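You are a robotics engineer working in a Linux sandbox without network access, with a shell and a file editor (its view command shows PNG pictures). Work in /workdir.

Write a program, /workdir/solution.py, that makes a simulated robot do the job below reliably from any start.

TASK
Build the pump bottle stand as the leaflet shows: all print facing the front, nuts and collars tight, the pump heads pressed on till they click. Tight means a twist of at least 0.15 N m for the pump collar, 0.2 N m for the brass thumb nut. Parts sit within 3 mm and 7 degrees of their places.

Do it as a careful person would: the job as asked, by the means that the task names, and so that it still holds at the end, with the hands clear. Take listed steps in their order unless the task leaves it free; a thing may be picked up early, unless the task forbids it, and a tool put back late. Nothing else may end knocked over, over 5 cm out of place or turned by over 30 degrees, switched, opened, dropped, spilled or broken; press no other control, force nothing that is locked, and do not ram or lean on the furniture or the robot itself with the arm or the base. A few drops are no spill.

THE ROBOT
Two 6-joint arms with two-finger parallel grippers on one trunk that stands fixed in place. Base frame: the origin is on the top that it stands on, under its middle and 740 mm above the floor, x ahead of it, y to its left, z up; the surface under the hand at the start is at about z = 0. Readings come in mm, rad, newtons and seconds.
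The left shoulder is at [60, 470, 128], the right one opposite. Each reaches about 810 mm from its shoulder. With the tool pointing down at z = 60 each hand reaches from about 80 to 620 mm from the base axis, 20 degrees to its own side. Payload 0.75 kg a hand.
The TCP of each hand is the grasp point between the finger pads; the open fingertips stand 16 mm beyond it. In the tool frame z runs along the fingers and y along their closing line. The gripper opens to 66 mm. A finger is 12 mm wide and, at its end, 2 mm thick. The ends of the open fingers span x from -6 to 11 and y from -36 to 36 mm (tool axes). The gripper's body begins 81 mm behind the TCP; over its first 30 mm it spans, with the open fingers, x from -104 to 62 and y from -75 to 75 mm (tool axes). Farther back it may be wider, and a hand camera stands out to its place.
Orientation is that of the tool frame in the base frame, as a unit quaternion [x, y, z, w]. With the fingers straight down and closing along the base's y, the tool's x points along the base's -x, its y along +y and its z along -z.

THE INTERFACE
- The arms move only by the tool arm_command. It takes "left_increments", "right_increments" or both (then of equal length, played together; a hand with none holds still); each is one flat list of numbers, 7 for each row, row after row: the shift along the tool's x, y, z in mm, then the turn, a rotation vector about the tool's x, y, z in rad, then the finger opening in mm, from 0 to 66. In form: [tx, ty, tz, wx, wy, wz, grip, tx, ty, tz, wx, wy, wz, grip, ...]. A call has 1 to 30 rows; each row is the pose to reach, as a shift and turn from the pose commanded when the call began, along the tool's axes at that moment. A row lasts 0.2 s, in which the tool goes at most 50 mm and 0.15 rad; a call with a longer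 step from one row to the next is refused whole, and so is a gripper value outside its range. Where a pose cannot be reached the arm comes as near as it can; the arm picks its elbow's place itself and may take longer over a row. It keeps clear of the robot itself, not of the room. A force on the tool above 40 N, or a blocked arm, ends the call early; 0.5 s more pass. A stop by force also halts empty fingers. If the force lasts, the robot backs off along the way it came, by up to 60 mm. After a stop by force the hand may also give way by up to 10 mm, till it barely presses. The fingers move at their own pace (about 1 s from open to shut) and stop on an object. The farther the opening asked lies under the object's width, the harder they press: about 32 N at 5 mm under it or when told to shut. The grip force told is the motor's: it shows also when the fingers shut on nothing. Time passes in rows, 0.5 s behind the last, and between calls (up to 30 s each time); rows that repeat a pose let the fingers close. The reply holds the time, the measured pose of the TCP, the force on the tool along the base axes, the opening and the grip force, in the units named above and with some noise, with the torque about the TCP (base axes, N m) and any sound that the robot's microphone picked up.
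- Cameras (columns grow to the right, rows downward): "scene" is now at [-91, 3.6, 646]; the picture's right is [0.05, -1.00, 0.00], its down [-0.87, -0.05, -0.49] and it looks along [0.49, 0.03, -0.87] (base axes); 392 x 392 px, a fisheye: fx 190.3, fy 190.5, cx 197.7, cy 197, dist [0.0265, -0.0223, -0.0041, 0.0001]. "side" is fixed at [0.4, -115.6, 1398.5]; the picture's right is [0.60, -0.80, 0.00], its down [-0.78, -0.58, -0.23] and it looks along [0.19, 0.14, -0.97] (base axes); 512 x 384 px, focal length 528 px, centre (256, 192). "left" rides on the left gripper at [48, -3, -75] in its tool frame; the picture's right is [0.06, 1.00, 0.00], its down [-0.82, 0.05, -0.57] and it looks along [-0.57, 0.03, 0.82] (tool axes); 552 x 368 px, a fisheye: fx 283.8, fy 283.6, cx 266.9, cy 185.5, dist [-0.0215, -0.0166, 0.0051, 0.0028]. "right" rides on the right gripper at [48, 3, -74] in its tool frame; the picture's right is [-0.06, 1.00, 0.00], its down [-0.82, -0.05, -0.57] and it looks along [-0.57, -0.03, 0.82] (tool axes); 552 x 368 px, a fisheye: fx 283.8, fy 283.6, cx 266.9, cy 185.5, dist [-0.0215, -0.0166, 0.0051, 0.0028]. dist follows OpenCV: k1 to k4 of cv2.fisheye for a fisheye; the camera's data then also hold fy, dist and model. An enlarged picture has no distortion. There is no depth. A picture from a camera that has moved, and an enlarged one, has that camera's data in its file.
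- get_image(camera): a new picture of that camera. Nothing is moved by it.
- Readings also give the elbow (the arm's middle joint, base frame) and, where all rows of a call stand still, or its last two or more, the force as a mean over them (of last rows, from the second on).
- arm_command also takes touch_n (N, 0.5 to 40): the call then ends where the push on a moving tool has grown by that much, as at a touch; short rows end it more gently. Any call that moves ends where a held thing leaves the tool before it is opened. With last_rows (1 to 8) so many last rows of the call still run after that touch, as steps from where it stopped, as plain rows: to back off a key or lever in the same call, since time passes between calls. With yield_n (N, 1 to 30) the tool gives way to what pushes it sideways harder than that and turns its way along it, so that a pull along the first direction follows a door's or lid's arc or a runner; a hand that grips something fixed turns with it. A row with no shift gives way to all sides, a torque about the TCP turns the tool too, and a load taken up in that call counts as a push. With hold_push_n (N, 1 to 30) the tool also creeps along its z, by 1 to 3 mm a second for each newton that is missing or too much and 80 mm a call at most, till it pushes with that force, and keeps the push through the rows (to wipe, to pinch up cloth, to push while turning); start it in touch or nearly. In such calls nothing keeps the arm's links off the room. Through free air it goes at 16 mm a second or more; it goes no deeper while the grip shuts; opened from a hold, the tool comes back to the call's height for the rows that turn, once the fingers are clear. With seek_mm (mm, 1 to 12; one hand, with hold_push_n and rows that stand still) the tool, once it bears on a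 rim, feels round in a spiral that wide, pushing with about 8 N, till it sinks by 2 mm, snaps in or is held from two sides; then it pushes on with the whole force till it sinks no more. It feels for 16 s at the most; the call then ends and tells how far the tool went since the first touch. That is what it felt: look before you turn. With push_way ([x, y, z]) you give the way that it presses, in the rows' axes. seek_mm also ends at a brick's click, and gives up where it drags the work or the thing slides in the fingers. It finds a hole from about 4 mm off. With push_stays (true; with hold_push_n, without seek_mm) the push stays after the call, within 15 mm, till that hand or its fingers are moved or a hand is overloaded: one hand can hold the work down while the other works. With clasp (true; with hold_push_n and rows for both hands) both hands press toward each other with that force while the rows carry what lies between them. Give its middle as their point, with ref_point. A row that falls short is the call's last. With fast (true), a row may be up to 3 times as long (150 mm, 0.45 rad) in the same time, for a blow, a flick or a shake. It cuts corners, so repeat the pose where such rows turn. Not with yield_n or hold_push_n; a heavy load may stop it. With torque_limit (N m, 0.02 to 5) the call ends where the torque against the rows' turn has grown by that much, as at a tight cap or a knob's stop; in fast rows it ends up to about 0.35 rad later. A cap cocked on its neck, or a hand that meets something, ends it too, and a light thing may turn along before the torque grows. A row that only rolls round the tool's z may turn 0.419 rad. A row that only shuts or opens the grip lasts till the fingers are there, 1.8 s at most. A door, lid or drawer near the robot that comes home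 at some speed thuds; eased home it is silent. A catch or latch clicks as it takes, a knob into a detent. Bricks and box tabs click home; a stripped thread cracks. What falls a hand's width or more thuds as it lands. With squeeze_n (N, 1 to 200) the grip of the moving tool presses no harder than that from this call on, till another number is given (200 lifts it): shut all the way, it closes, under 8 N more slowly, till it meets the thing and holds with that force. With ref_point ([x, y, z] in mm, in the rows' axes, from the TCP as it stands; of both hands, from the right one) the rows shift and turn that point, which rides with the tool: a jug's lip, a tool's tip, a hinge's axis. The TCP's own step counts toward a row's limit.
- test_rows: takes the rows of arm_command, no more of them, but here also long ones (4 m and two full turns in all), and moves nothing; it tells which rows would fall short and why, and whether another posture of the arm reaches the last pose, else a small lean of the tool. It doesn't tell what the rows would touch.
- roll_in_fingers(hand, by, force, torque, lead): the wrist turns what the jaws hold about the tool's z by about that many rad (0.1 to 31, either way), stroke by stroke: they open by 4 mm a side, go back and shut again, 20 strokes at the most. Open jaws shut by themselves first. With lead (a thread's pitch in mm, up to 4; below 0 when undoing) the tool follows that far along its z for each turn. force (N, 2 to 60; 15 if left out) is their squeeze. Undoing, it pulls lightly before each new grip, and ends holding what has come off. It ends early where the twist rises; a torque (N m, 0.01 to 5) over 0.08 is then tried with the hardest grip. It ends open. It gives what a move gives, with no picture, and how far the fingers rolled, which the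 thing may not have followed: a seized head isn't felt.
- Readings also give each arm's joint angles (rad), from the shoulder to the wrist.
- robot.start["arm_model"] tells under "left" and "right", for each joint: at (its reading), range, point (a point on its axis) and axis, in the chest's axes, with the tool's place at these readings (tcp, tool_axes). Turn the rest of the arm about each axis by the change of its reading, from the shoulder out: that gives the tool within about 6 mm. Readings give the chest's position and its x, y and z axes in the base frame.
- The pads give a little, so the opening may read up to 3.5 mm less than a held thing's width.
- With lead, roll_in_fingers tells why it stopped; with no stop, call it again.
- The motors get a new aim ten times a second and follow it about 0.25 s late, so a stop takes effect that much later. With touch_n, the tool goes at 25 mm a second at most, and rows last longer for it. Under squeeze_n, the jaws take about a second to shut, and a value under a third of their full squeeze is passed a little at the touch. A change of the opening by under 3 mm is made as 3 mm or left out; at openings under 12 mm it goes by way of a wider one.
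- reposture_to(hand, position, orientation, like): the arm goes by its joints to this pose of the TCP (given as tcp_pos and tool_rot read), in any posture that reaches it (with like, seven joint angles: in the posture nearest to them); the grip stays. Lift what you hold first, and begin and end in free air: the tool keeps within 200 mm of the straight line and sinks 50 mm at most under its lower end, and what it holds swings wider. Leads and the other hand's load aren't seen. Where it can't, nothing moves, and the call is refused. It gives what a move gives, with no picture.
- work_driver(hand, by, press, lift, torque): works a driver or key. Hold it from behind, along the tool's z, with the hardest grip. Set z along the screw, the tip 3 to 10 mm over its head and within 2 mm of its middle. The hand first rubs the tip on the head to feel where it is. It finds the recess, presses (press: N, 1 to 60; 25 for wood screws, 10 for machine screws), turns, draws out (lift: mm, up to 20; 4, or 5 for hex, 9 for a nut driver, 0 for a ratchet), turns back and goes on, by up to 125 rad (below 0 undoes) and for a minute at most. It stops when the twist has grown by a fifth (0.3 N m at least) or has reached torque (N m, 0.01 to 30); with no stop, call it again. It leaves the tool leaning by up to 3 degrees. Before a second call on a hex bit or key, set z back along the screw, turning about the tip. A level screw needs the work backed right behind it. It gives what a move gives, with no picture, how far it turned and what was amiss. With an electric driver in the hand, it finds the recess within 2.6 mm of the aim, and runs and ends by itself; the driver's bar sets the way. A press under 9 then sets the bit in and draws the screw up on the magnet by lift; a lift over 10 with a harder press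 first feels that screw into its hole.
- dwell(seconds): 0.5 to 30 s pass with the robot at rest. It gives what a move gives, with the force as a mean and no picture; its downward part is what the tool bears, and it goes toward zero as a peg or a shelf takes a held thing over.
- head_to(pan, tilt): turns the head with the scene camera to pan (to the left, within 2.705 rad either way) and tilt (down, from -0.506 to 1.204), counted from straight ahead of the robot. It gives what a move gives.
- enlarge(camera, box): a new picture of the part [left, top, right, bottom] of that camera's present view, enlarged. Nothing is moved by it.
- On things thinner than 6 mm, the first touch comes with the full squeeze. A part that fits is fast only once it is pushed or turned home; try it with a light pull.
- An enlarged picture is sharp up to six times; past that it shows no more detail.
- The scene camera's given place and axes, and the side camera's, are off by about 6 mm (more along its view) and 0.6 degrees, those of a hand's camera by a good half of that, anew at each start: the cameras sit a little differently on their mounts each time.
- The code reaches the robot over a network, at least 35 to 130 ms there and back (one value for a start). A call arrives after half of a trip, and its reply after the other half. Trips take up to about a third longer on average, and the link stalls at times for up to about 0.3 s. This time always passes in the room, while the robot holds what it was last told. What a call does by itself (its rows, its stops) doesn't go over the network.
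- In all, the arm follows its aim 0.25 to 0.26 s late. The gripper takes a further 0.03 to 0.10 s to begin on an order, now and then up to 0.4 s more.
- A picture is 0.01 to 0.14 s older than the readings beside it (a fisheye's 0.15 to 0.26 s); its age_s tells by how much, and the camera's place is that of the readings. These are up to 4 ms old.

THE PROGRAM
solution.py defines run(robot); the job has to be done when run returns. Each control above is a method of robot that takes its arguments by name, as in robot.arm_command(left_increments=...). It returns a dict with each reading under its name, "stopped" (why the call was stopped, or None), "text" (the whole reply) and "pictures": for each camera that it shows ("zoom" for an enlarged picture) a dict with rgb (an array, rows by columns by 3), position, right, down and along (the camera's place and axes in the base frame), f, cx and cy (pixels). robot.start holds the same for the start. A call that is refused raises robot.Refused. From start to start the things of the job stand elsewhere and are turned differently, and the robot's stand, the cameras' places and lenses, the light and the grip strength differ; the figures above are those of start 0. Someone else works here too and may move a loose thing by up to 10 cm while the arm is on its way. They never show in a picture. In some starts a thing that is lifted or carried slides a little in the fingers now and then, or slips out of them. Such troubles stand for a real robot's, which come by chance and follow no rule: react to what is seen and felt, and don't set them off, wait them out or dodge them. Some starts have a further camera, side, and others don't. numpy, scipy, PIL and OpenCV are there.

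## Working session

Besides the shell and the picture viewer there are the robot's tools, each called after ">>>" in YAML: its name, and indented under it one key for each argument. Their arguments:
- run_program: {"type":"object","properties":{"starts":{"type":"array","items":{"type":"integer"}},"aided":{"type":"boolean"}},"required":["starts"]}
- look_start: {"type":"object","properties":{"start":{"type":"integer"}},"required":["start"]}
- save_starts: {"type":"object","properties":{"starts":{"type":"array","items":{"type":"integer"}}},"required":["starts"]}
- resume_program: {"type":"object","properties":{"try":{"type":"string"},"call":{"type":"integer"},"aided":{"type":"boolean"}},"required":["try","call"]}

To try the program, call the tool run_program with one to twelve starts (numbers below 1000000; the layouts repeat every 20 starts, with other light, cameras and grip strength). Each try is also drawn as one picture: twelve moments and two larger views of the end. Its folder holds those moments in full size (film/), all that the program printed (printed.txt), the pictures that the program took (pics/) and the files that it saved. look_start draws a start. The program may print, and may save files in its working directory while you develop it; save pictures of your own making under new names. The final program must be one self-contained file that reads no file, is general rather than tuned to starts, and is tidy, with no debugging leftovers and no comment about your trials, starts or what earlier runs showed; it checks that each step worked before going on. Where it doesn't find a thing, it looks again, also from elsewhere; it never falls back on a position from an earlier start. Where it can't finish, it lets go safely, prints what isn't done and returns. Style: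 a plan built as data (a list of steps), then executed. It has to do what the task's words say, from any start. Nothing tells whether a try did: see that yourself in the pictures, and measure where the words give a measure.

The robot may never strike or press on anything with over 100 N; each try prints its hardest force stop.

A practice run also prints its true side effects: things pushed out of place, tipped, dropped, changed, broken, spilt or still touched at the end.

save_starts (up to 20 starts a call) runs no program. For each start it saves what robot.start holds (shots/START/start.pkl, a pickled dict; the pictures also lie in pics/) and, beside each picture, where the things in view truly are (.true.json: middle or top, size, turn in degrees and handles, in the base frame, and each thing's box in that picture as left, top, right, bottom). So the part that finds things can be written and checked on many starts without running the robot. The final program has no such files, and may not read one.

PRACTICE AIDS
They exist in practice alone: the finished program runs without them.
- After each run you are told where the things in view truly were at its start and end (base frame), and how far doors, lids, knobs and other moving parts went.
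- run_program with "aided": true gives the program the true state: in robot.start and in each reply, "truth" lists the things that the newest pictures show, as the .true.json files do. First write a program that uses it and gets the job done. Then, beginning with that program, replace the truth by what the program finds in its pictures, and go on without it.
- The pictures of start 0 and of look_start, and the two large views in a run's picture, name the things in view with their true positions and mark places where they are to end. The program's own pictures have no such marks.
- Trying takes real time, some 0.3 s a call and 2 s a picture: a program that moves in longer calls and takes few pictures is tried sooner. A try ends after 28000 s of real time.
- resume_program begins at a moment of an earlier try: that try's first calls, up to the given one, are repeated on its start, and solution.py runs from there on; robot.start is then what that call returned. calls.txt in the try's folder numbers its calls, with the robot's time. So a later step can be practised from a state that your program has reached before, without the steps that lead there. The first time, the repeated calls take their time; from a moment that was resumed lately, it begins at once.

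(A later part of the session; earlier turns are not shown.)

```bash
cd /workdir; cat src/p7*.py src/p8*.py
```

```text
class Arm(Linkage):
    """Moves one arm. Its joints stick, so the aim has to run ahead of where they are to go."""

    STIFFNESS = 1000 * np.array([70.0, 220.0, 200.0, 40.0, 37.0, 10.0])
    LIMITS = np.array([[-3.0, -1.75, 0.12, -3.0, 0.15, -3.0], [3.0, 1.18, 3.05, 3.0, 2.15, 3.0]])
    ROW_MM, ROW_RAD, ROW_ROLL, ROLL = 45.0, 0.135, 0.41, 2.75

    def __init__(self, name, belief, robot):
        super().__init__(name, belief)
        self.robot, self.parking = robot, downward(250, 600 * self.side, 280)
        self.held, self.calibrated, self.heard_click = None, False, False
        self.luck = np.random.default_rng(0)
        self.grip = 66.0
        self.way = np.zeros(6)
        self.sag = np.array([0, 0.022, 0.006, 0, 0, 0])
        self.friction = np.array([0.002, 0.019, 0.006, 0.003, 0.005, 0.003])
        self.note(robot.start)
        self.aim, self.aim_known = self.q, False

    def note(self, reply):
        """Take this arm's readings from a reply."""
        rotation = Rotation.from_quat(reply[self.name + '_tool_rot']).as_matrix()
        self.q = self.joints_for(pose(rotation, reply[self.name + '_tcp_pos']))
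        self.opening = reply[self.name + '_grip_width']
        self.force = np.array(reply[self.name + '_wrist_force'])
        self.heard_click |= any(sound in reply['text'] for sound in ('snap', 'click'))
        self.reply = reply

    @property
    def tool(self):
        return self.true_pose(self.q)

    def can_reach(self, T, margin=12.0):
        if norm(apply(T, -HAND * Z) - self.shoulder) > norm(UPPER_ARM) + FOREARM - margin:
            return False
        q = self.joints_to_reach(T)
        return bool(np.all((q > self.LIMITS[0] + 0.05) & (q < self.LIMITS[1] - 0.05)))

    def meets_robot(self, T):
        """Whether the robot's own body is in the way at T, or a little nearer to the shoulder."""
        T = flat(*2 * unit((self.shoulder - T[:3, 3])[:2])) @ T
        q = self.joints_to_reach(T)
        row = np.r_[untwist(inv(self.pose_for(self.aim)) @ self.pose_for(q)), 60]
        text = self.robot.test_rows(**{self.name + '_increments': row.tolist()})['text']
        return 'no clear posture' in text

    def play(self, aims, grip=None, **options):
        """Send joint aims as rows, with more rows between where a step would be too long."""
        self.grip = self.grip if grip is None else float(np.clip(grip, 0, 66))
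        rows, last = [], self.aim
        for aim in np.clip(aims, *self.LIMITS):
            step = untwist(inv(self.pose_for(last)) @ self.pose_for(aim))
            swing = norm(step[3:]) / (self.ROW_RAD if (aim - last)[:5].any() else self.ROW_ROLL)
            count = int(max(norm(step[:3]) / self.ROW_MM, swing)) + 1
            rows += list(np.linspace(last, aim, count + 1)[1:])
            last = aim
        for first in range(0, len(rows), 30):
            chunk, back = rows[first:first + 30], inv(self.pose_for(self.aim))
            numbers = [np.r_[untwist(back @ self.pose_for(q)), self.grip] for q in chunk]
            reply = self.robot.arm_command(
                **{self.name + '_increments': np.ravel(numbers).tolist()}, **options)
            self.note(reply)
            self.aim = chunk[-1]
            if reply['stopped'] or 'out of reach' in reply['text']:
                self.forget_aim()
                return False
        return True

    def forget_aim(self):
        """After a stop or a move that the robot made by itself, guess where it is aiming."""
        self.aim = self.q - self.lag(self.q)
        self.aim_known, self.way = False, np.zeros(6)

    def restore_aim(self, q):
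        """Go to joint angles in free air by an absolute command, so the aim is known again."""
        T = self.pose_for(q)
        like = np.insert(q * [-self.side, 1, 1, -self.side, 1, -self.side], 2, 0)
        try:
            self.note(self.robot.reposture_to(
                hand=self.name, position=T[:3, 3].tolist(), like=like.tolist(),
                orientation=Rotation.from_matrix(T[:3, :3]).as_quat().tolist()))
        except self.robot.Refused:
            return
        self.aim, self.aim_known, self.way = q, True, np.zeros(6)
        if self.reply['stopped']:
            self.forget_aim()

    def load(self, q):
        """The factors by which each joint's sag and friction grow with the arm's reach."""
        reach = norm((self.pose_for(q)[:3, 3] - self.shoulder)[:2])
        return np.array([1, 0.1 + 0.9 * reach / 480, 1, 1, 1, 1])

    def lag(self, q, way=0.0):
        """How far the joints rest from their aims, by weight and after sliding that way."""
        return (self.sag - way * self.friction) * self.load(q)

    def strain(self):
        """How far the tool is held off the place that it would take in free air."""
        free = self.pose_for(self.aim + self.lag(self.q, self.way))
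        return norm((free - self.pose_for(self.q))[:3, 3])

    def lead(self, path, down=False):
        """The aims for a path of joint readings, each joint led by its friction.

        With down, the shoulder and the elbow are led downward whichever way they go.
        """
        aims, passed = [], self.q
        for q in path:
            moved = np.abs(q - passed) > 0.003
            self.way = np.where(moved, np.sign(q - passed), self.way)
            self.way[1:3] = 1 if down else self.way[1:3]
            passed = np.where(moved, q, passed)
            aims.append(q - self.lag(q, self.way))
        return aims

    def follow(self, path, rest=0, free=True, **options):
        """Run through joint readings; in free air, learn from it how the joints lag."""
        start, aims = self.q, self.lead(path)
        arrived = self.play(aims + aims[-1:] * rest, **options)
        if arrived and free and self.aim_known:
            slid = np.abs(path[-1] - start) > 0.03
            change = 0.06 * slid * np.clip(self.q - path[-1], -0.01, 0.01)
            self.sag, self.friction = self.sag + change, self.friction - change * self.way
        return arrived

    def route(self, poses, pace):
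        """Joint readings, row by row, through the poses; the pace is in mm a row.

        The tool goes straight, but by its joints where it has to turn far.
        """
        path, last = [], self.q
        for T in poses:
            q, before = self.joints_to_reach(T), self.true_pose(last)
            step, swing = untwist(inv(before) @ T), np.abs(q - last).max()
            count = math.ceil(max(norm(step[:3]) / pace, swing / 0.11, 0.1))
            for share in np.linspace(0, 1, count + 1)[1:]:
                path.append(self.joints_to_reach(before @ twist(share * step)) if swing < 0.7
                            else last + share * (q - last))
            last = q
        return path

    def travel(self, *poses, pace=25.0, rest=1, **options):
        """Move through free air."""
        if not self.follow(self.route(poses, pace), rest, **options):
            raise Trouble(f'the {self.name} arm was stopped on its way')

    def lower(self, T, pace=2.5):
        """Go down to T, or lean on what is in the way."""
        aims = self.lead(self.route([T], pace), down=True)
        if not self.play(aims + aims[-1:]):
            raise Trouble(f'the {self.name} arm was stopped on its way down')

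    def relax(self):
        """Aim at where the tool is, so that it presses on nothing."""
        self.way = np.zeros(6)
        self.play([self.q - self.lag(self.q)] * 2)

    def push(self, force):
        """The change of aim with which the tool, held up where it is, presses down that hard."""
        heights = [self.pose_for(self.q + step)[2, 3] for step in 1e-4 * np.eye(6)]
        return force * (self.pose_for(self.q)[2, 3] - heights) / 1e-4 / self.STIFFNESS

    def press(self):
        """Push down harder and harder; tells whether a click has been heard."""
        start = self.aim
        for force in range(4, 35, 3):
            if self.heard_click or not self.play([start + self.push(force)] * 3):
                break
        self.relax()
        return self.heard_click

    def roll_to(self, angle, pace=0.4, push=0.0, **options):
        """Turn the wrist, at a pace in rad a row and with a downward push in N."""
        count, aim = math.ceil(abs(angle - self.aim[5]) / pace + 0.01), self.aim + self.push(push)
        return self.play(np.linspace(aim, [*aim[:5], angle], count + 1)[1:], **options)

    @property
    def twist(self):
        """The torque with which the wrist turns clockwise, seen from behind (N m)."""
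        return -self.pose_for(self.q)[:3, 2] @ self.reply[self.name + '_wrist_torque']

    def lowest(self, T):
        """The lowest point of the fingers and what they hold, with the tool at T."""
        points = np.array([FINGER_END * Z])
        if self.held:
            points = np.vstack([points, apply(self.held.local, self.held.kind.shape.edges[:, :3])])
        points = apply(T, points)
        return points[points[:, 2].argmin()]

    def within_reach(self, T):
        """The pose T, leant about its lowest point if it can't be reached otherwise."""
        pivot = self.lowest(T)
        axis = unit(np.cross(pivot - self.shoulder, Z))
        for lean in np.arange(0, 41, 2) * DEG:
            leant = flat(*pivot) @ turn(lean * axis) @ flat(*-pivot) @ T
            if self.can_reach(leant):
                return leant
        raise Trouble(f'the {self.name} arm can not reach there')

    def raised(self, T, height):
        """The pose over T at which nothing of the hand or its load is under that height."""
        return self.within_reach(flat(z=max(0, height - self.lowest(T)[2])) @ T)

    def sidesteps(self, point, joints):
        """Steps of these joints that shift a point in the tool's frame by 1 mm along x, y and z."""
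        here, slopes = self.pose_for(self.q) @ flat(*point), np.zeros((6, 6))
        for joint in joints:
            moved = self.pose_for(self.q + 1e-4 * np.eye(6)[joint]) @ flat(*point)
            slopes[:3, joint] = (moved - here)[:3, 3] / 1e-4
            slopes[3:, joint] = untwist(moved @ inv(here))[3:] / 1e-4 * 30
        return np.linalg.pinv(slopes)[:, :3].T

    def wriggle(self, T, point, radius, turns=4):
        """Sink to T while a point in the tool's frame circles outward and back, to find a hole."""
        share = np.linspace(0, 1, 29)[1:]
        path = self.q + np.outer(np.minimum(1, 0.4 + share), self.joints_to_reach(T) - self.q)
        angle = 2 * math.pi * (turns * share + self.luck.random())
        size = radius * np.interp(share, [0, 0.8, 1], [0.3, 1, 0])
        sideways = self.sidesteps(point, (0, 3, 4, 5))[:2]
        circles = np.c_[size * np.cos(angle), size * np.sin(angle)] @ sideways
        aims = self.lead(path, down=True)
        return self.play([*aims + circles, aims[-1]])

    def settle(self, T, point=(0, 0, 0), side=0.6, height=1.5, angle=0.7 * DEG, tries=12):
        """Nudge the tool till a point in its frame is where it would be with the tool at T."""
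        first = self.aim
        for attempt in range(tries):
            miss = apply(T, point) - apply(self.tool, point)
            twisted = norm(untwist(inv(T) @ self.tool)[3:])
            ease = 1 + 0.6 * attempt / tries
            level = abs(miss[2]) < height * ease
            if level and norm(miss[:2]) < side * ease and twisted < angle * ease:
                return True
            if self.strain() > 16:
                self.play([first])
                return False
            step = self.joints_to_reach(flat(z=-miss[2]) @ T if level else T) - self.q
            kick = np.zeros(6)
            if not level and step[1] * self.way[1] <= 0:
                before, self.way[1] = self.lag(self.q, self.way), np.sign(step[1])
                kick = 0.8 * (before - self.lag(self.q, self.way))
            if not self.play([self.aim + 0.7 * step + kick]):
                raise Trouble(f'the {self.name} arm was stopped while lining up')
        return False

    def set_grip(self, opening, **options):
        self.play([self.aim] * 2, grip=opening, **options)


# ---------------------------------------------------------------- finding things

class Thing:
    """A thing whose pose is tracked: in the room, in a hand or on the stand."""

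    def __init__(self, name, kind, belief, colour=None):
        self.name, self.kind, self.belief, self.colour = name, kind, belief, colour
        self.parent, self.base, self.pivot = None, None, None
        self.printed, self.home, self.seated = None, None, False
        belief.reset(self, np.zeros(6))

    def put(self, T, doubt, parent=None, pivot=None):
        """Start anew from a pose in the parent's frame.

        The doubt gives the standard deviations of a shift (mm) and a turn (degrees) along and
        about the axes of the pivot, which is the thing's own frame unless another is given.
        """
        self.parent, self.pivot = parent, T if pivot is None else pivot
        self.base, self.seated = inv(self.pivot) @ T, False
        self.belief.reset(self, np.zeros(6))
        self.loosen(doubt)

    def loosen(self, doubt):
        """Allow that it has moved by about so much."""
        spin = DEG if self.kind.period else 0.0
        self.belief.fade(self, 1.0, np.multiply(doubt, [1, 1, 1, DEG, DEG, spin]))

    def lose(self):
        self.parent, self.base, self.seated = None, None, False

    @property
    def known(self):
        return self.base is not None and getattr(self.parent, 'known', True)

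    @property
    def local(self):
        return self.pivot @ twist(self.belief[self]) @ self.base

    @property
    def T(self):
        if isinstance(self.parent, Arm):
            return self.parent.tool @ self.local
        return self.parent.T @ self.local if self.parent else self.local

    @property
    def points(self):
        return apply(self.T, self.kind.shape.edges[:, :3])


def stages(size):
    """Multiples of a standard deviation to try, where one of them makes so many search steps."""
    count = min(10, int(1.25 * size))
    return np.arange(-count, count + 1) * 2.5 / max(count, 1)


class Eyes:
    """Takes pictures and draws from them what they tell about things and arms."""

    def __init__(self, robot, belief, things):
        self.robot, self.belief, self.things = robot, belief, things
        self.lenses = {name: View(picture) for name, picture in robot.start['pictures'].items()}
        belief.reset('scene', [7, 7, 9] + [0.014] * 3)
        belief.reset('glance', np.zeros(6))

    def turn_head(self, pan, tilt):
        self.robot.head_to(pan=pan, tilt=tilt)
        self.lenses['scene'] = self.picture('scene')

    def picture(self, camera, points=None, arm=None):
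        """A picture, enlarged to hold these points (camera frame) where that helps."""
        lens = self.lenses[camera]
        if points is not None:
            pixels = np.clip(lens.project(points), 0, lens.size)
            low, high = pixels.min(0), pixels.max(0)
            size = max((high - low).max() + 8, lens.size[0] / (4 if arm else 6))
            if size < 0.8 * lens.size[1]:
                corner = np.clip((low + high - size) / 2, 0, lens.size - size)
                box = [int(v) for v in np.r_[corner, np.floor(corner) + size]]
                reply = self.robot.enlarge(camera=camera, box=box)
                return View(reply['pictures']['zoom'], arm)
        return View(self.robot.get_image(camera=camera)['pictures'][camera], arm)

    def overview(self, middle, half):
        """The scene camera's picture of the room around a point."""
        points = np.array(middle) + half * circle(4)
        to_camera = inv(self.camera(self.lenses['scene']))
        return self.picture('scene', apply(to_camera, points))

    def camera(self, view):
        if view.arm:
            return view.arm.true_pose(view.joints) @ view.arm.true_mount()
        return view.T @ twist(self.belief['scene'])

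    def screens(self, view, thing):
        """The fingers and the other known things, as the view has them."""
        to_camera = inv(self.camera(view))
        found = [(other.kind.shape, to_camera @ other.T) for other in self.things
                 if other is not thing and other.known
                 and not (other.seated and other.parent is thing)]
        if view.arm:
            found.append((finger_solids(view.opening), inv(view.arm.true_mount())))
        return found

    def gauge_fingers(self, arm):
        """Learn from the finger ends where the camera sits on the hand."""
        shape = finger_edges(arm.opening)
        view = self.picture(arm.name, apply(inv(arm.mount), shape.edges[:, :3]), arm)
        fit = self.match(view, shape, lambda: inv(arm.true_mount()), arm.keys[3:], ())
        return self.accept(fit, 0.88)

    def shoot(self, arm, points, margin=5.0):
        """A hand's picture of these points in the room."""
        arm.age_calibration(arm.q)
        points = apply(inv(arm.tool @ arm.true_mount()), points)
        around = margin * np.vstack([np.eye(3), -np.eye(3)])[:, None]
        return self.picture(arm.name, (points + around).reshape(-1, 3), arm)

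    def look(self, arm, thing, *doubts, margin=8.0):
        """Measure a thing in a new picture of a hand; gives the view if it matched."""
        view = self.shoot(arm, thing.points, margin)
        return view if self.measure(view, thing, *doubts) else None

    def measure(self, view, thing, *doubts):
        """Match a thing near where it is believed to be, and keep the result if it is good.

        The doubts are ways in which it may have moved, the likeliest first.
        """
        best, cov = None, self.belief.cov
        for doubt in doubts or [np.zeros(6)]:
            self.belief.cov = cov.copy()
            thing.loosen(doubt)
            fit = self.try_fit(view, thing)
            if fit and fit.surprise < 6 and (best is None or fit.share > best.share + 0.06):
                best = fit
            if best and best.share > 0.88:
                break
        self.belief.cov = cov
        return self.accept(best, 0.55)

    def try_fit(self, view, thing, start=None):
        arm = view.arm
        if arm and thing.parent is arm:
            keys, predict = [arm.keys[3], thing], lambda: inv(arm.true_mount()) @ thing.local
        else:
            keys = (arm.keys if arm else ['scene']) + [thing]
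            keys += [thing.parent] * isinstance(thing.parent, Thing)
            predict = lambda: inv(self.camera(view)) @ thing.T
        return self.match(view, self.laden(thing), predict, keys, self.screens(view, thing), start)

    def laden(self, thing):
        """The shape of a thing with all that sits on it."""
        shape = Shape()
        shape.join(thing.kind.shape, flat())
        for other in self.things:
            if other.seated and other.parent is thing:
                shape.join(other.kind.shape, other.local)
        return shape

    def accept(self, fit, share):
        good = fit is not None and fit.share >= share
        if good:
            self.belief.mean, self.belief.cov = fit.mean, fit.cov
        return good

    def match(self, view, shape, nominal, keys, screens, start=None):
        belief = self.belief
        belief.reset('glance', [0.08 if view.arm else 0.8] * 3 + [0.001] * 3)

        def predict():
            return nominal() @ twist(belief['glance'])

        keys = keys + ['glance']
        seen, slopes = belief.slopes(predict, keys)
        points = view.samples(shape, seen, screens)[0]
        if len(points) < 15:
            return None
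        points = apply(seen, points)
        scale = view.focal[0] / np.median(points[:, 2] if view.fisheye is None else norm(points))
        fine = max(0.8, 0.14 * scale)
        step = 0.0
        if start is None:
            cov = slopes @ belief.cov @ slopes.T
            start, step = self.rough(view, shape, seen, cov, points, scale, screens)
        blurs = [*np.geomspace(max(2.5 * fine, 1.5 * step), fine, 4), fine]
        return belief.fit(predict, keys, lambda T, blur: view.pull(shape, T, blur, screens),
                          start, blurs)

    @staticmethod
    def rough(view, shape, seen, cov, points, scale, screens):
        """The best pose on a grid over the uncertain shifts and the least known turn, and its step (px)."""
        middle = points.mean(0)
        at_middle = np.hstack([np.eye(3), np.cross(np.eye(3), middle).T])
        shift_cov = at_middle @ cov @ at_middle.T
        to_pixels = (view.project(middle + 0.01 * np.eye(3)) - view.project(middle)).T / 0.01
        pixel_cov = to_pixels @ shift_cov @ to_pixels.T
        reach = 3.5 * math.sqrt(np.linalg.eigvalsh(pixel_cov)[-1])
        spins, axes = np.linalg.eigh(cov[3:, 3:])
        spread, lever, ray = math.sqrt(spins[-1]), scale * norm(points - middle).max(), unit(middle)
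        depth = (ray @ np.linalg.solve(shift_cov, ray)) ** -0.5
        swing, zoom = lever * spread, lever * depth / norm(middle)
        if max(reach, 2.5 * swing, 2.5 * zoom) < 4:
            return seen, 0.0
        step = max(1.5, reach / 25)
        line = np.arange(-int(reach / step), int(reach / step) + 1) * step
        offsets = grid(line, line)
        weighted = offsets @ np.linalg.inv(pixel_cov)
        distance = (weighted * offsets).sum(1)
        shifts = (weighted @ to_pixels @ shift_cov)[distance < 13]
        best, best_score = seen, -1.0
        for spin, dive in grid(*(stages(size / step) for size in (swing, zoom))):
            turned = (flat(*middle + dive * depth * ray) @ turn(spin * spread * axes[:, -1])
                      @ flat(*-middle) @ seen)
            scores = view.sweep(shape, turned, shifts, math.ceil(step), screens)
            scores -= 0.004 * (distance[distance < 13] + spin ** 2 + dive ** 2)
            if scores.max() > best_score:
                best, best_score = flat(*shifts[scores.argmax()]) @ turned, scores.max()
        return best, step

    def candidates(self, view, thing, rest):
        """Scored poses on the table at which the thing, resting in the pose rest, may be seen."""
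        kind, to_camera = thing.kind, inv(self.camera(view))
        places = grid(np.arange(70, 530, 3), np.arange(-600, 600, 3), [0])
        middles = apply(to_camera, places + apply(rest, kind.core.mean(0)))
        places = places[view.inside(view.project(middles)) & (middles[:, 2] > 0)]
        period = kind.period if tilt_of(rest) < 0.1 else 2 * math.pi
        size = norm(apply(rest, kind.shape.edges[:, :3])[:, :2]).max()
        found = []
        for yaw in np.linspace(0, period, max(1, round(period * size / 6)), endpoint=False):
            T = flat(yaw=yaw) @ rest
            near = places
            for part in np.array_split(apply(T, kind.core), 2):
                share = view.shows(thing.colour, apply(to_camera, near[:, None] + part)).mean(1)
                near = near[share > 0.55]
            cells = np.floor(near / 120) @ [1, 100, 0]
            for cell in np.unique(cells):
                spots = near[cells == cell]
                middle = spots.mean(0)
                scores = view.sweep(kind.shape, to_camera @ flat(*middle) @ T,
                                    (spots - middle) @ to_camera[:3, :3].T, 2)
                for i in np.argsort(-scores)[:12]:
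                    found.append((scores[i], view, flat(*spots[i]) @ T))
        return found

    def find(self, views, thing, rests, doubt):
        """Search the views for a thing where they show no other known thing."""
        thing.lose()
        core = thing.kind.core
        found = [c for view in views for rest in rests for c in self.candidates(view, thing, rest)]
        tried, best = [], None
        for score, view, T in sorted(found, key=lambda c: -c[0]):
            points = apply(T, core)
            if any(norm(points - other).max() < 20 for other in tried):
                continue
            if self.covered(view, thing, points, 3.0).mean() > 0.4:
                continue
            tried.append(points)
            thing.put(T, doubt)
            fit = self.try_fit(view, thing)
            if fit and fit.surprise < 6:
                colour = view.shows(thing.colour, apply(fit.seen, core)).mean()
                worth = fit.share + 0.3 * colour + 0.5 * score
                if colour > 0.5 and (best is None or worth > best[0]):
                    best = worth, view, T, fit.seen
            if len(tried) == 5:
                break
        if best:
            _, view, T, seen = best
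            thing.put(T, doubt)
            thing.loosen(level(60, 20))
            if self.accept(self.try_fit(view, thing, seen), 0.55):
                return view
        thing.lose()
        return None

    def covered(self, view, thing, points, margin):
        """Which points in the room the view has inside or behind something else."""
        points = apply(inv(self.camera(view)), points)
        hidden = ~view.inside(view.project(points))
        for shape, T in self.screens(view, thing):
            hidden |= shape.hides(inv(T)[:3, 3], apply(inv(T), points), margin)
        return hidden

    def read_print(self, view, thing):
        """Note which sides of a thing show lettering in the view, and which are blank."""
        camera = self.camera(view)
        for side in range(len(thing.printed)):
            T = thing.T @ flat(yaw=side * thing.kind.period)
            points = apply(T, thing.kind.lettering)
            hidden = self.covered(view, thing, points[:, ::8].reshape(-1, 3), 1.0)
            seen = ~hidden.reshape(len(points), -1).any(1)
            if seen.mean() > 0.6 and unit(camera[:3, 3] - points.mean((0, 1))) @ T[:3, 1] < -0.12:
                grain = np.percentile(view.grain(apply(inv(camera), points[seen])), 85)
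                thing.printed[side] += np.clip(grain / 0.025 - 1, -1, 1) * (1 if view.arm else 0.4)
```

```bash
cd /workdir; cat src/p1*.py src/p2*.py src/p3*.py
```

```text
"""Builds the pump bottle stand with two arms.

Things are found by matching the edges of their known shapes against camera pictures.
One Kalman filter holds their poses together with the errors of the arms, so each picture
also calibrates the hand that took it. The job is the list PLAN at the end of this file.
Lengths are in mm, angles in rad, poses are 4 x 4 matrices.
"""
import itertools
import math
from collections import namedtuple

import cv2
import numpy as np
from scipy.linalg import block_diag
from scipy.spatial import ConvexHull
from scipy.spatial.transform import Rotation

X, Y, Z = np.eye(3)
DEG = math.pi / 180


class Trouble(Exception):
    """A step, or one attempt at it, did not work."""


# ---------------------------------------------------------------- geometry

def norm(v):
    return np.linalg.norm(v, axis=-1)


def unit(v):
    return v / np.maximum(norm(v), 1e-12)[..., None]


def wrap(angle, period=2 * math.pi):
    return (angle + period / 2) % period - period / 2


def pose(rotation, place):
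    T = np.eye(4)
    T[:3, :3], T[:3, 3] = rotation, place
    return T


def inv(T):
    return pose(T[:3, :3].T, -T[:3, :3].T @ T[:3, 3])


def apply(T, points):
    return np.asarray(points, float) @ T[:3, :3].T + T[:3, 3]


def turn(vector):
    """The pose that turns by a rotation vector."""
    return pose(cv2.Rodrigues(np.array(vector, float))[0], 0)


def flat(x=0.0, y=0.0, z=0.0, yaw=0.0):
    """A shift with a turn about z."""
    c, s = math.cos(yaw), math.sin(yaw)
    return pose([[c, -s, 0], [s, c, 0], [0, 0, 1]], [x, y, z])


def twist(six):
    return flat(*six[:3]) @ turn(six[3:])


def untwist(T):
    return np.r_[T[:3, 3], Rotation.from_matrix(T[:3, :3]).as_rotvec()]


def yaw_of(T):
    return math.atan2(T[1, 0], T[0, 0])


def tilt_of(T):
    return math.acos(np.clip(T[2, 2], -1, 1))


def downward(x=0.0, y=0.0, z=0.0, yaw=0.0, lean=0.0):
    """A tool pointing down, its camera looking toward yaw; lean swings the fingers that way."""
    return flat(x, y, z, yaw) @ turn((math.pi - lean) * Y)


# ---------------------------------------------------------------- shapes

class Shape:
    """Sample points on the edges of a thing, and convex solids that hide what is behind them."""

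    def __init__(self, step=2.0):
        self.step = step
        self.edges = np.zeros((0, 16))
        self.solids = []

    def _add(self, points, tangent, face1, face2, radius, crease, tone, sunk=0.0):
        parts = (points, tangent, face1, face2, [radius], [crease], [tone], [sunk])
        rows = [np.broadcast_to(p, (len(points), np.shape(p)[-1])) for p in parts]
        self.edges = np.vstack([self.edges, np.hstack(rows)])

    def line(self, a, b, face1, face2, radius=0.0, crease=True, tone=0):
        """The edge between two faces (given by their normals), rounded by radius.

        A crease also shows where both faces are seen. Tone -1 says that the thing is darker
        than what lies beside its outline, +1 that it is lighter.
        """
        a, b = np.array(a, float), np.array(b, float)
        count = max(1, round(norm(b - a) / self.step))
        points = a + np.outer((np.arange(count) + 0.5) / count, b - a)
        self._add(points, unit(b - a), face1, face2, radius, crease, tone)

    def rim(self, middle, a, b, up=1, out=1, cut=0.0, **style):
        """A level rectangle of half sides a and b; out = -1 makes it the rim of a hole."""
        for side in (1, -1):
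            for along, across, length, width in ((X, Y, a, b), (Y, X, b, a)):
                centre, half = middle + side * width * across, (length - cut) * along
                self.line(centre - half, centre + half, up * Z, out * side * across, **style)

    def solid(self, corners):
        self.solids.append(np.unique(ConvexHull(corners).equations.round(5) + 0.0, axis=0))

    def box(self, low, high):
        self.solid(list(itertools.product(*zip(low, high))))

    def block(self, low, high, radius=0.0, foot=True, **style):
        """A box with rounded edges."""
        low, high = np.array(low, float), np.array(high, float)
        middle, (a, b, c) = (low + high) / 2, (high - low) / 2 - radius
        for up in (1, -1) if foot else (1,):
            self.rim(middle + up * c * Z, a, b, up, radius=radius, **style)
        for i, j in itertools.product((1, -1), repeat=2):
            corner = middle + [i * a, j * b, 0]
            self.line(corner - c * Z, corner + c * Z, i * X, j * Y, radius, **style)
        self.box(low + 0.3 * radius, high - 0.3 * radius)

    def lathe(self, profile, at=(0, 0), solid=True):
        """A round thing. The profile lists (radius, height, show) with the stuff on its right.

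        In show, 'o' adds the outline at that corner, 'c' also its crease, and '|' the two
        sides of the stretch that follows. Holes count as filled, but their chamfers show.
        """
        centre = np.r_[at, 0.0]
        steps = np.diff([p[:2] for p in profile], axis=0)
        faces = unit(steps[:, ::-1] * [-1.0, 1.0])
        for i, (r, z, show) in enumerate(profile):
            if 'o' in show or 'c' in show:
                out = circle(max(12, round(2 * math.pi * r / self.step)))
                one, two = (f[0] * out + f[1] * Z for f in faces[i - 1:i + 1])
                self._add(centre + r * out + z * Z, np.cross(Z, out), one, two, 0, 'c' in show, 0,
                          sunk=max(0, steps[i][1]))
            if i == len(steps):
                break
            r2, z2 = profile[i + 1][:2]
            if '|' in show:
                for side in (1, -1):
                    self.line(centre + z * Z, centre + z2 * Z, 0 * Z, side * Z, r)
            if solid and z2 < z:
                rings = r * circle(16) + z * Z, r2 * circle(16) + z2 * Z
                self.solid(centre + np.vstack(rings))

    def join(self, other, T):
        """Take in another shape at the pose T."""
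        directions = other.edges[:, 3:12].reshape(-1, 3) @ T[:3, :3].T
        edges = np.c_[apply(T, other.edges[:, :3]), directions.reshape(-1, 9), other.edges[:, 12:]]
        self.edges = np.vstack([self.edges, edges])
        self.solids += [planes @ inv(T) for planes in other.solids]

    def outline(self, eye, which):
        """Of these edge points, those that face the eye: place, tangent, outward way and tone."""
        point, tangent, one, two = (self.edges[which, i:i + 3] for i in (0, 3, 6, 9))
        radius, crease, tone, sunk = self.edges[which, 12:].T
        sight = unit(eye - point)
        seen1, seen2 = (one * sight).sum(1), (two * sight).sum(1)
        rod = ~one.any(1)
        border = rod | ((seen1 > 0) != (seen2 > 0))
        shown = border | ((np.minimum(seen1, seen2) > 0.03) & (crease > 0))
        out = unit(np.cross(tangent, sight))
        out *= np.where(rod, two[:, 2], np.sign((out * (one + two)).sum(1) + 1e-9))[:, None]
        graze = np.minimum(radius / (norm(np.cross(tangent, eye - point)) + 1e-9), 0.9)[:, None]
        toward = unit(sight - tangent * (tangent * sight).sum(1)[:, None])
        bulge = np.where(border[:, None], out * np.sqrt(1 - graze ** 2) + toward * graze,
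                         unit(one + two))
        point = point + radius[:, None] * bulge
        shown[shown] = ~self.hides(eye, (point + np.outer(sunk, Z))[shown], -0.3)
        return point[shown], tangent[shown], out[shown], (tone * border)[shown]

    def hides(self, eye, points, margin):
        """Which points lie behind the solids, when these are grown by the margin."""
        hidden = np.zeros(len(points), bool)
        rays = points - eye
        for planes in self.solids:
            speed = rays @ planes[:, :3].T + 1e-12
            meet = (margin - planes[:, 3] - planes[:, :3] @ eye) / speed
            enter = np.where(speed < 0, meet, -np.inf).max(1)
            leave = np.where(speed > 0, meet, np.inf).min(1)
            hidden |= (enter < leave) & (leave > 0) & (enter < 1 - 0.5 / norm(rays))
        return hidden


def circle(count):
    angles = np.arange(count) * 2 * math.pi / count
    return np.c_[np.cos(angles), np.sin(angles), 0 * angles]


# ---------------------------------------------------------------- the parts
# Each part has its origin in the middle of its foot (the pump: under its flange), front at -y.

PITCH, POST_X, SLOT_Y = 62.0, 118.0, -38.0
PLATE_TOP, POCKET_TOP, SLOT_TOP, STUD_FOOT, STUD_TOP = 8.0, 22.0, 16.0, 108.0, 124.0
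TRAY_FLOOR, RACK_TOP, FINGER_END = 4.0, 106.0, 16.0
POST = [(0, STUD_TOP, ''), (1.9, STUD_TOP, 'c'), (2.85, STUD_TOP - 1.5, '|'),
        (2.85, STUD_FOOT + 1, ''), (5, STUD_FOOT, '|'), (5, 20, '')]
NUT = [(3.4, 0, ''), (3.4, 21.2, 'c'), (4.2, 22, 'c'), (12.2, 22, 'c'), (12.7, 21.4, 'c|'),
       (12.7, 8.1, 'o'), (7, 8.1, '|'), (7, 0, 'o'), (0, 0, '')]
COLLAR = [(6.95, 14, ''), (6.95, 16.2, 'c'), (7.75, 17, 'c'), (15.45, 17, 'c'),
          (15.9, 16.35, 'c|'), (15.9, 0, 'o'), (0, 0, '')]
PUMP = [(0, 32.3, ''), (2.5, 32.3, 'c'), (3, 31.8, 'o|'), (3, 20.2, ''), (6.5, 20.2, 'c|'),
        (6.5, 2, ''), (12, 2, 'c|'), (12, 0, 'o'), (7.4, 0, '|'), (7.4, -25, ''), (2, -35, '|'),
        (2, -100, 'o'), (0, -100.5, '')]
HEAD = [(0, 25, ''), (11, 25, 'c'), (12.5, 23.5, 'c|'), (12.5, 14.4, 'o'), (8, 14.4, '|'),
        (8, 0, 'o'), (0, 0, '')]
NECK = [(8.45, 100, ''), (8.45, 121, 'c'), (9.45, 122, ''), (11.7, 122, ''), (12, 121.7, 'o|'),
        (12, 100, '')]


def grid(*axes):
    return np.array(list(itertools.product(*axes)), float)


def round_shape(profile, step=1.5):
    shape = Shape(step)
    shape.lathe(profile)
    return shape


def stand_shape():
    shape = Shape(step=4)
    shape.rim(PLATE_TOP * Z, 128.7, 47.0, cut=2)
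    shape.box([-130, -48, 0], [130, 48, PLATE_TOP])
    for x in (-PITCH, 0, PITCH):
        for y, a, b, top in ((0, 25.6, 25.6, POCKET_TOP), (SLOT_Y, 26.5, 5.5, SLOT_TOP)):
            shape.rim(np.array([x, y, top]), a, b, cut=2, crease=False, tone=-1)
            for side in (1, -1):
                shape.box([x - a, y + side * b, 8], [x + a, y + side * (b - 3), top - 1])
                shape.box([x + side * a, y - b, 8], [x + side * (a - 3), y + b, top - 1])
        shape.rim(np.array([x, 0, POCKET_TOP - 1.3]), 22.55, 22.55, out=-1, cut=3, crease=False,
                  tone=-1)
    for x in (-POST_X, POST_X):
        shape.lathe(POST, at=(x, 0))
    return shape


def sign_shape():
    shape = Shape(step=1.5)
    shape.block([-23, -2, 0], [23, 2, 26], 0.4)
    return shape


def bottle_shape():
    shape = Shape(step=3)
    shape.block([-22, -22, 0], [22, 22, 100], 4.7, crease=False)
    shape.step = 1.5
    shape.lathe(NECK)
    return shape


def bar_shape():
    shape = Shape(step=4)
    shape.block([-128, -19, 0], [128, 19, 5])
    shape.step = 2.5
    for x, r in ((-POST_X, 4.45), (-PITCH, 13.3), (0, 13.3), (PITCH, 13.3), (POST_X, 4.45)):
        shape.lathe([(r, 0, ''), (r, 5, 'c'), (r + 1, 5, '')], at=(x, 0))
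    return shape


def head_shape():
    shape = round_shape(HEAD)
    shape.block([-4, -34, 17], [4, -8, 24], 1.7, crease=False)
    return shape


def rack_shape():
    shape = Shape()
    shape.box([-108, -17, RACK_TOP - 3], [108, 17, RACK_TOP])
    for side in (1, -1):
        shape.box([side * 108, -17, 0], [side * 103, 17, RACK_TOP])
    return shape


def finger_edges(opening):
    """The outline of the finger ends, in the tool's frame."""
    shape = Shape(step=1.5)
    for side in (1, -1):
        y = side * (opening / 2 - 0.18)
        near, far = np.array([8.46, y, 15.74]), np.array([-1.64, y, 15.74])
        back = near + 1.7 * side * Y
        shape.line(near, far, Z, -side * Y, tone=-1)
        shape.line(far, far + 30 * np.array([-0.36, 0.10 * side, -1]), -X, -side * Y, tone=-1)
        shape.line(near, back, Z, X, tone=-1)
        shape.line(back, back + 35 * np.array([0.19, 0.47 * side, -1]), X, side * Y, tone=-1)
    return shape


def finger_solids(opening):
    """What the fingers hide, in the tool's frame."""
    shape = Shape()
    wedge = np.vstack([grid((-1.6, 8.5), (0, 1.7), [FINGER_END]), grid((-22, 19), (5.5, 28), [-40])])
    for side, corners in itertools.product((1, -1), (wedge, grid((-30, 27), (7, 45), (-75, -36)))):
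        shape.solid((corners + opening / 2 * Y) * [1, side, 1])
    return shape


def gripper_points(opening):
    """Points on the fingers and on the face of the gripper's body, in the tool's frame."""
    back = np.arange(0, 90, 4.0)[:, None, None]
    ends = grid((-1.6, 3.5, 8.5), (0, 1.7), [FINGER_END])
    slopes = grid((-0.36, 0, 0.19), (0.1, 0.47), [-1])
    finger = (ends + back * slopes).reshape(-1, 3) + opening / 2 * Y
    body = grid(np.linspace(-104, 62, 22), np.linspace(-75, 75, 20), [-81])
    return np.vstack([finger, finger * [1, -1, 1], body])


class Kind:
    """A part's shape, the turn after which that repeats (0: round), points inside it at which
    its colour shows, and rows of points over its lettering."""

    def __init__(self, shape, period=0.0, core=None, lettering=None):
        self.shape, self.period, self.core, self.lettering = shape, period, core, lettering


def rows(half, y, low, high):
    heights, along = np.arange(low, high, 1.0), np.arange(-half, half, 0.4)
    return grid(along, [y], heights).reshape(len(along), -1, 3).swapaxes(0, 1)


STAND = Kind(stand_shape(), 2 * math.pi,
             np.vstack([grid((-86, -38, -24, 24, 38, 86), (-24, 24), [19]),
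                        grid((-78, -46, -16, 16, 46, 78), (-41.5, -35), [14])]))
RACK = Kind(rack_shape())
SIGN = Kind(sign_shape(), math.pi, grid((-19, -10, 0, 10, 19), [0], (12, 23)), rows(16, -2, 12, 22))
BOTTLE = Kind(bottle_shape(), math.pi / 2, grid((-15, 0, 15), (-15, 0, 15), (8, 94)),
              rows(13, -22, 42, 84))
BAR = Kind(bar_shape(), math.pi, grid((-105, -85, -31, 31, 85, 105), (-13, 13), [3]))
THUMB_NUT = Kind(round_shape(NUT), 0, 9 * circle(10) + 19 * Z)
PUMP_BODY = Kind(round_shape(PUMP), 0, np.vstack([9 * circle(6) + Z, grid([0], [0], (8, 16, 26))]))
PUMP_COLLAR = Kind(round_shape(COLLAR, 2), 0, 12 * circle(10) + 15 * Z)
PUMP_HEAD = Kind(head_shape(), 2 * math.pi,
                 np.vstack([7 * circle(6) + 21 * Z, grid([0], (-18, -24, -30), [21])]))

# The ranges of hue (degrees), saturation and brightness (1: the picture's bright parts).
COLOURS = {'green': ((85, 170), (0.3, 1), (0.1, 9)), 'purple': ((245, 315), (0.25, 1), (0.1, 9)),
           'orange': ((5, 35), (0.6, 1), (0.2, 9)), 'brass': ((35, 62), (0.5, 1), (0.15, 9)),
           'white': ((0, 360), (0, 0.3), (0.7, 9)), 'steel': ((0, 360), (0, 0.3), (0.35, 9)),
           'black': ((0, 360), (0, 1), (0, 0.33))}
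```

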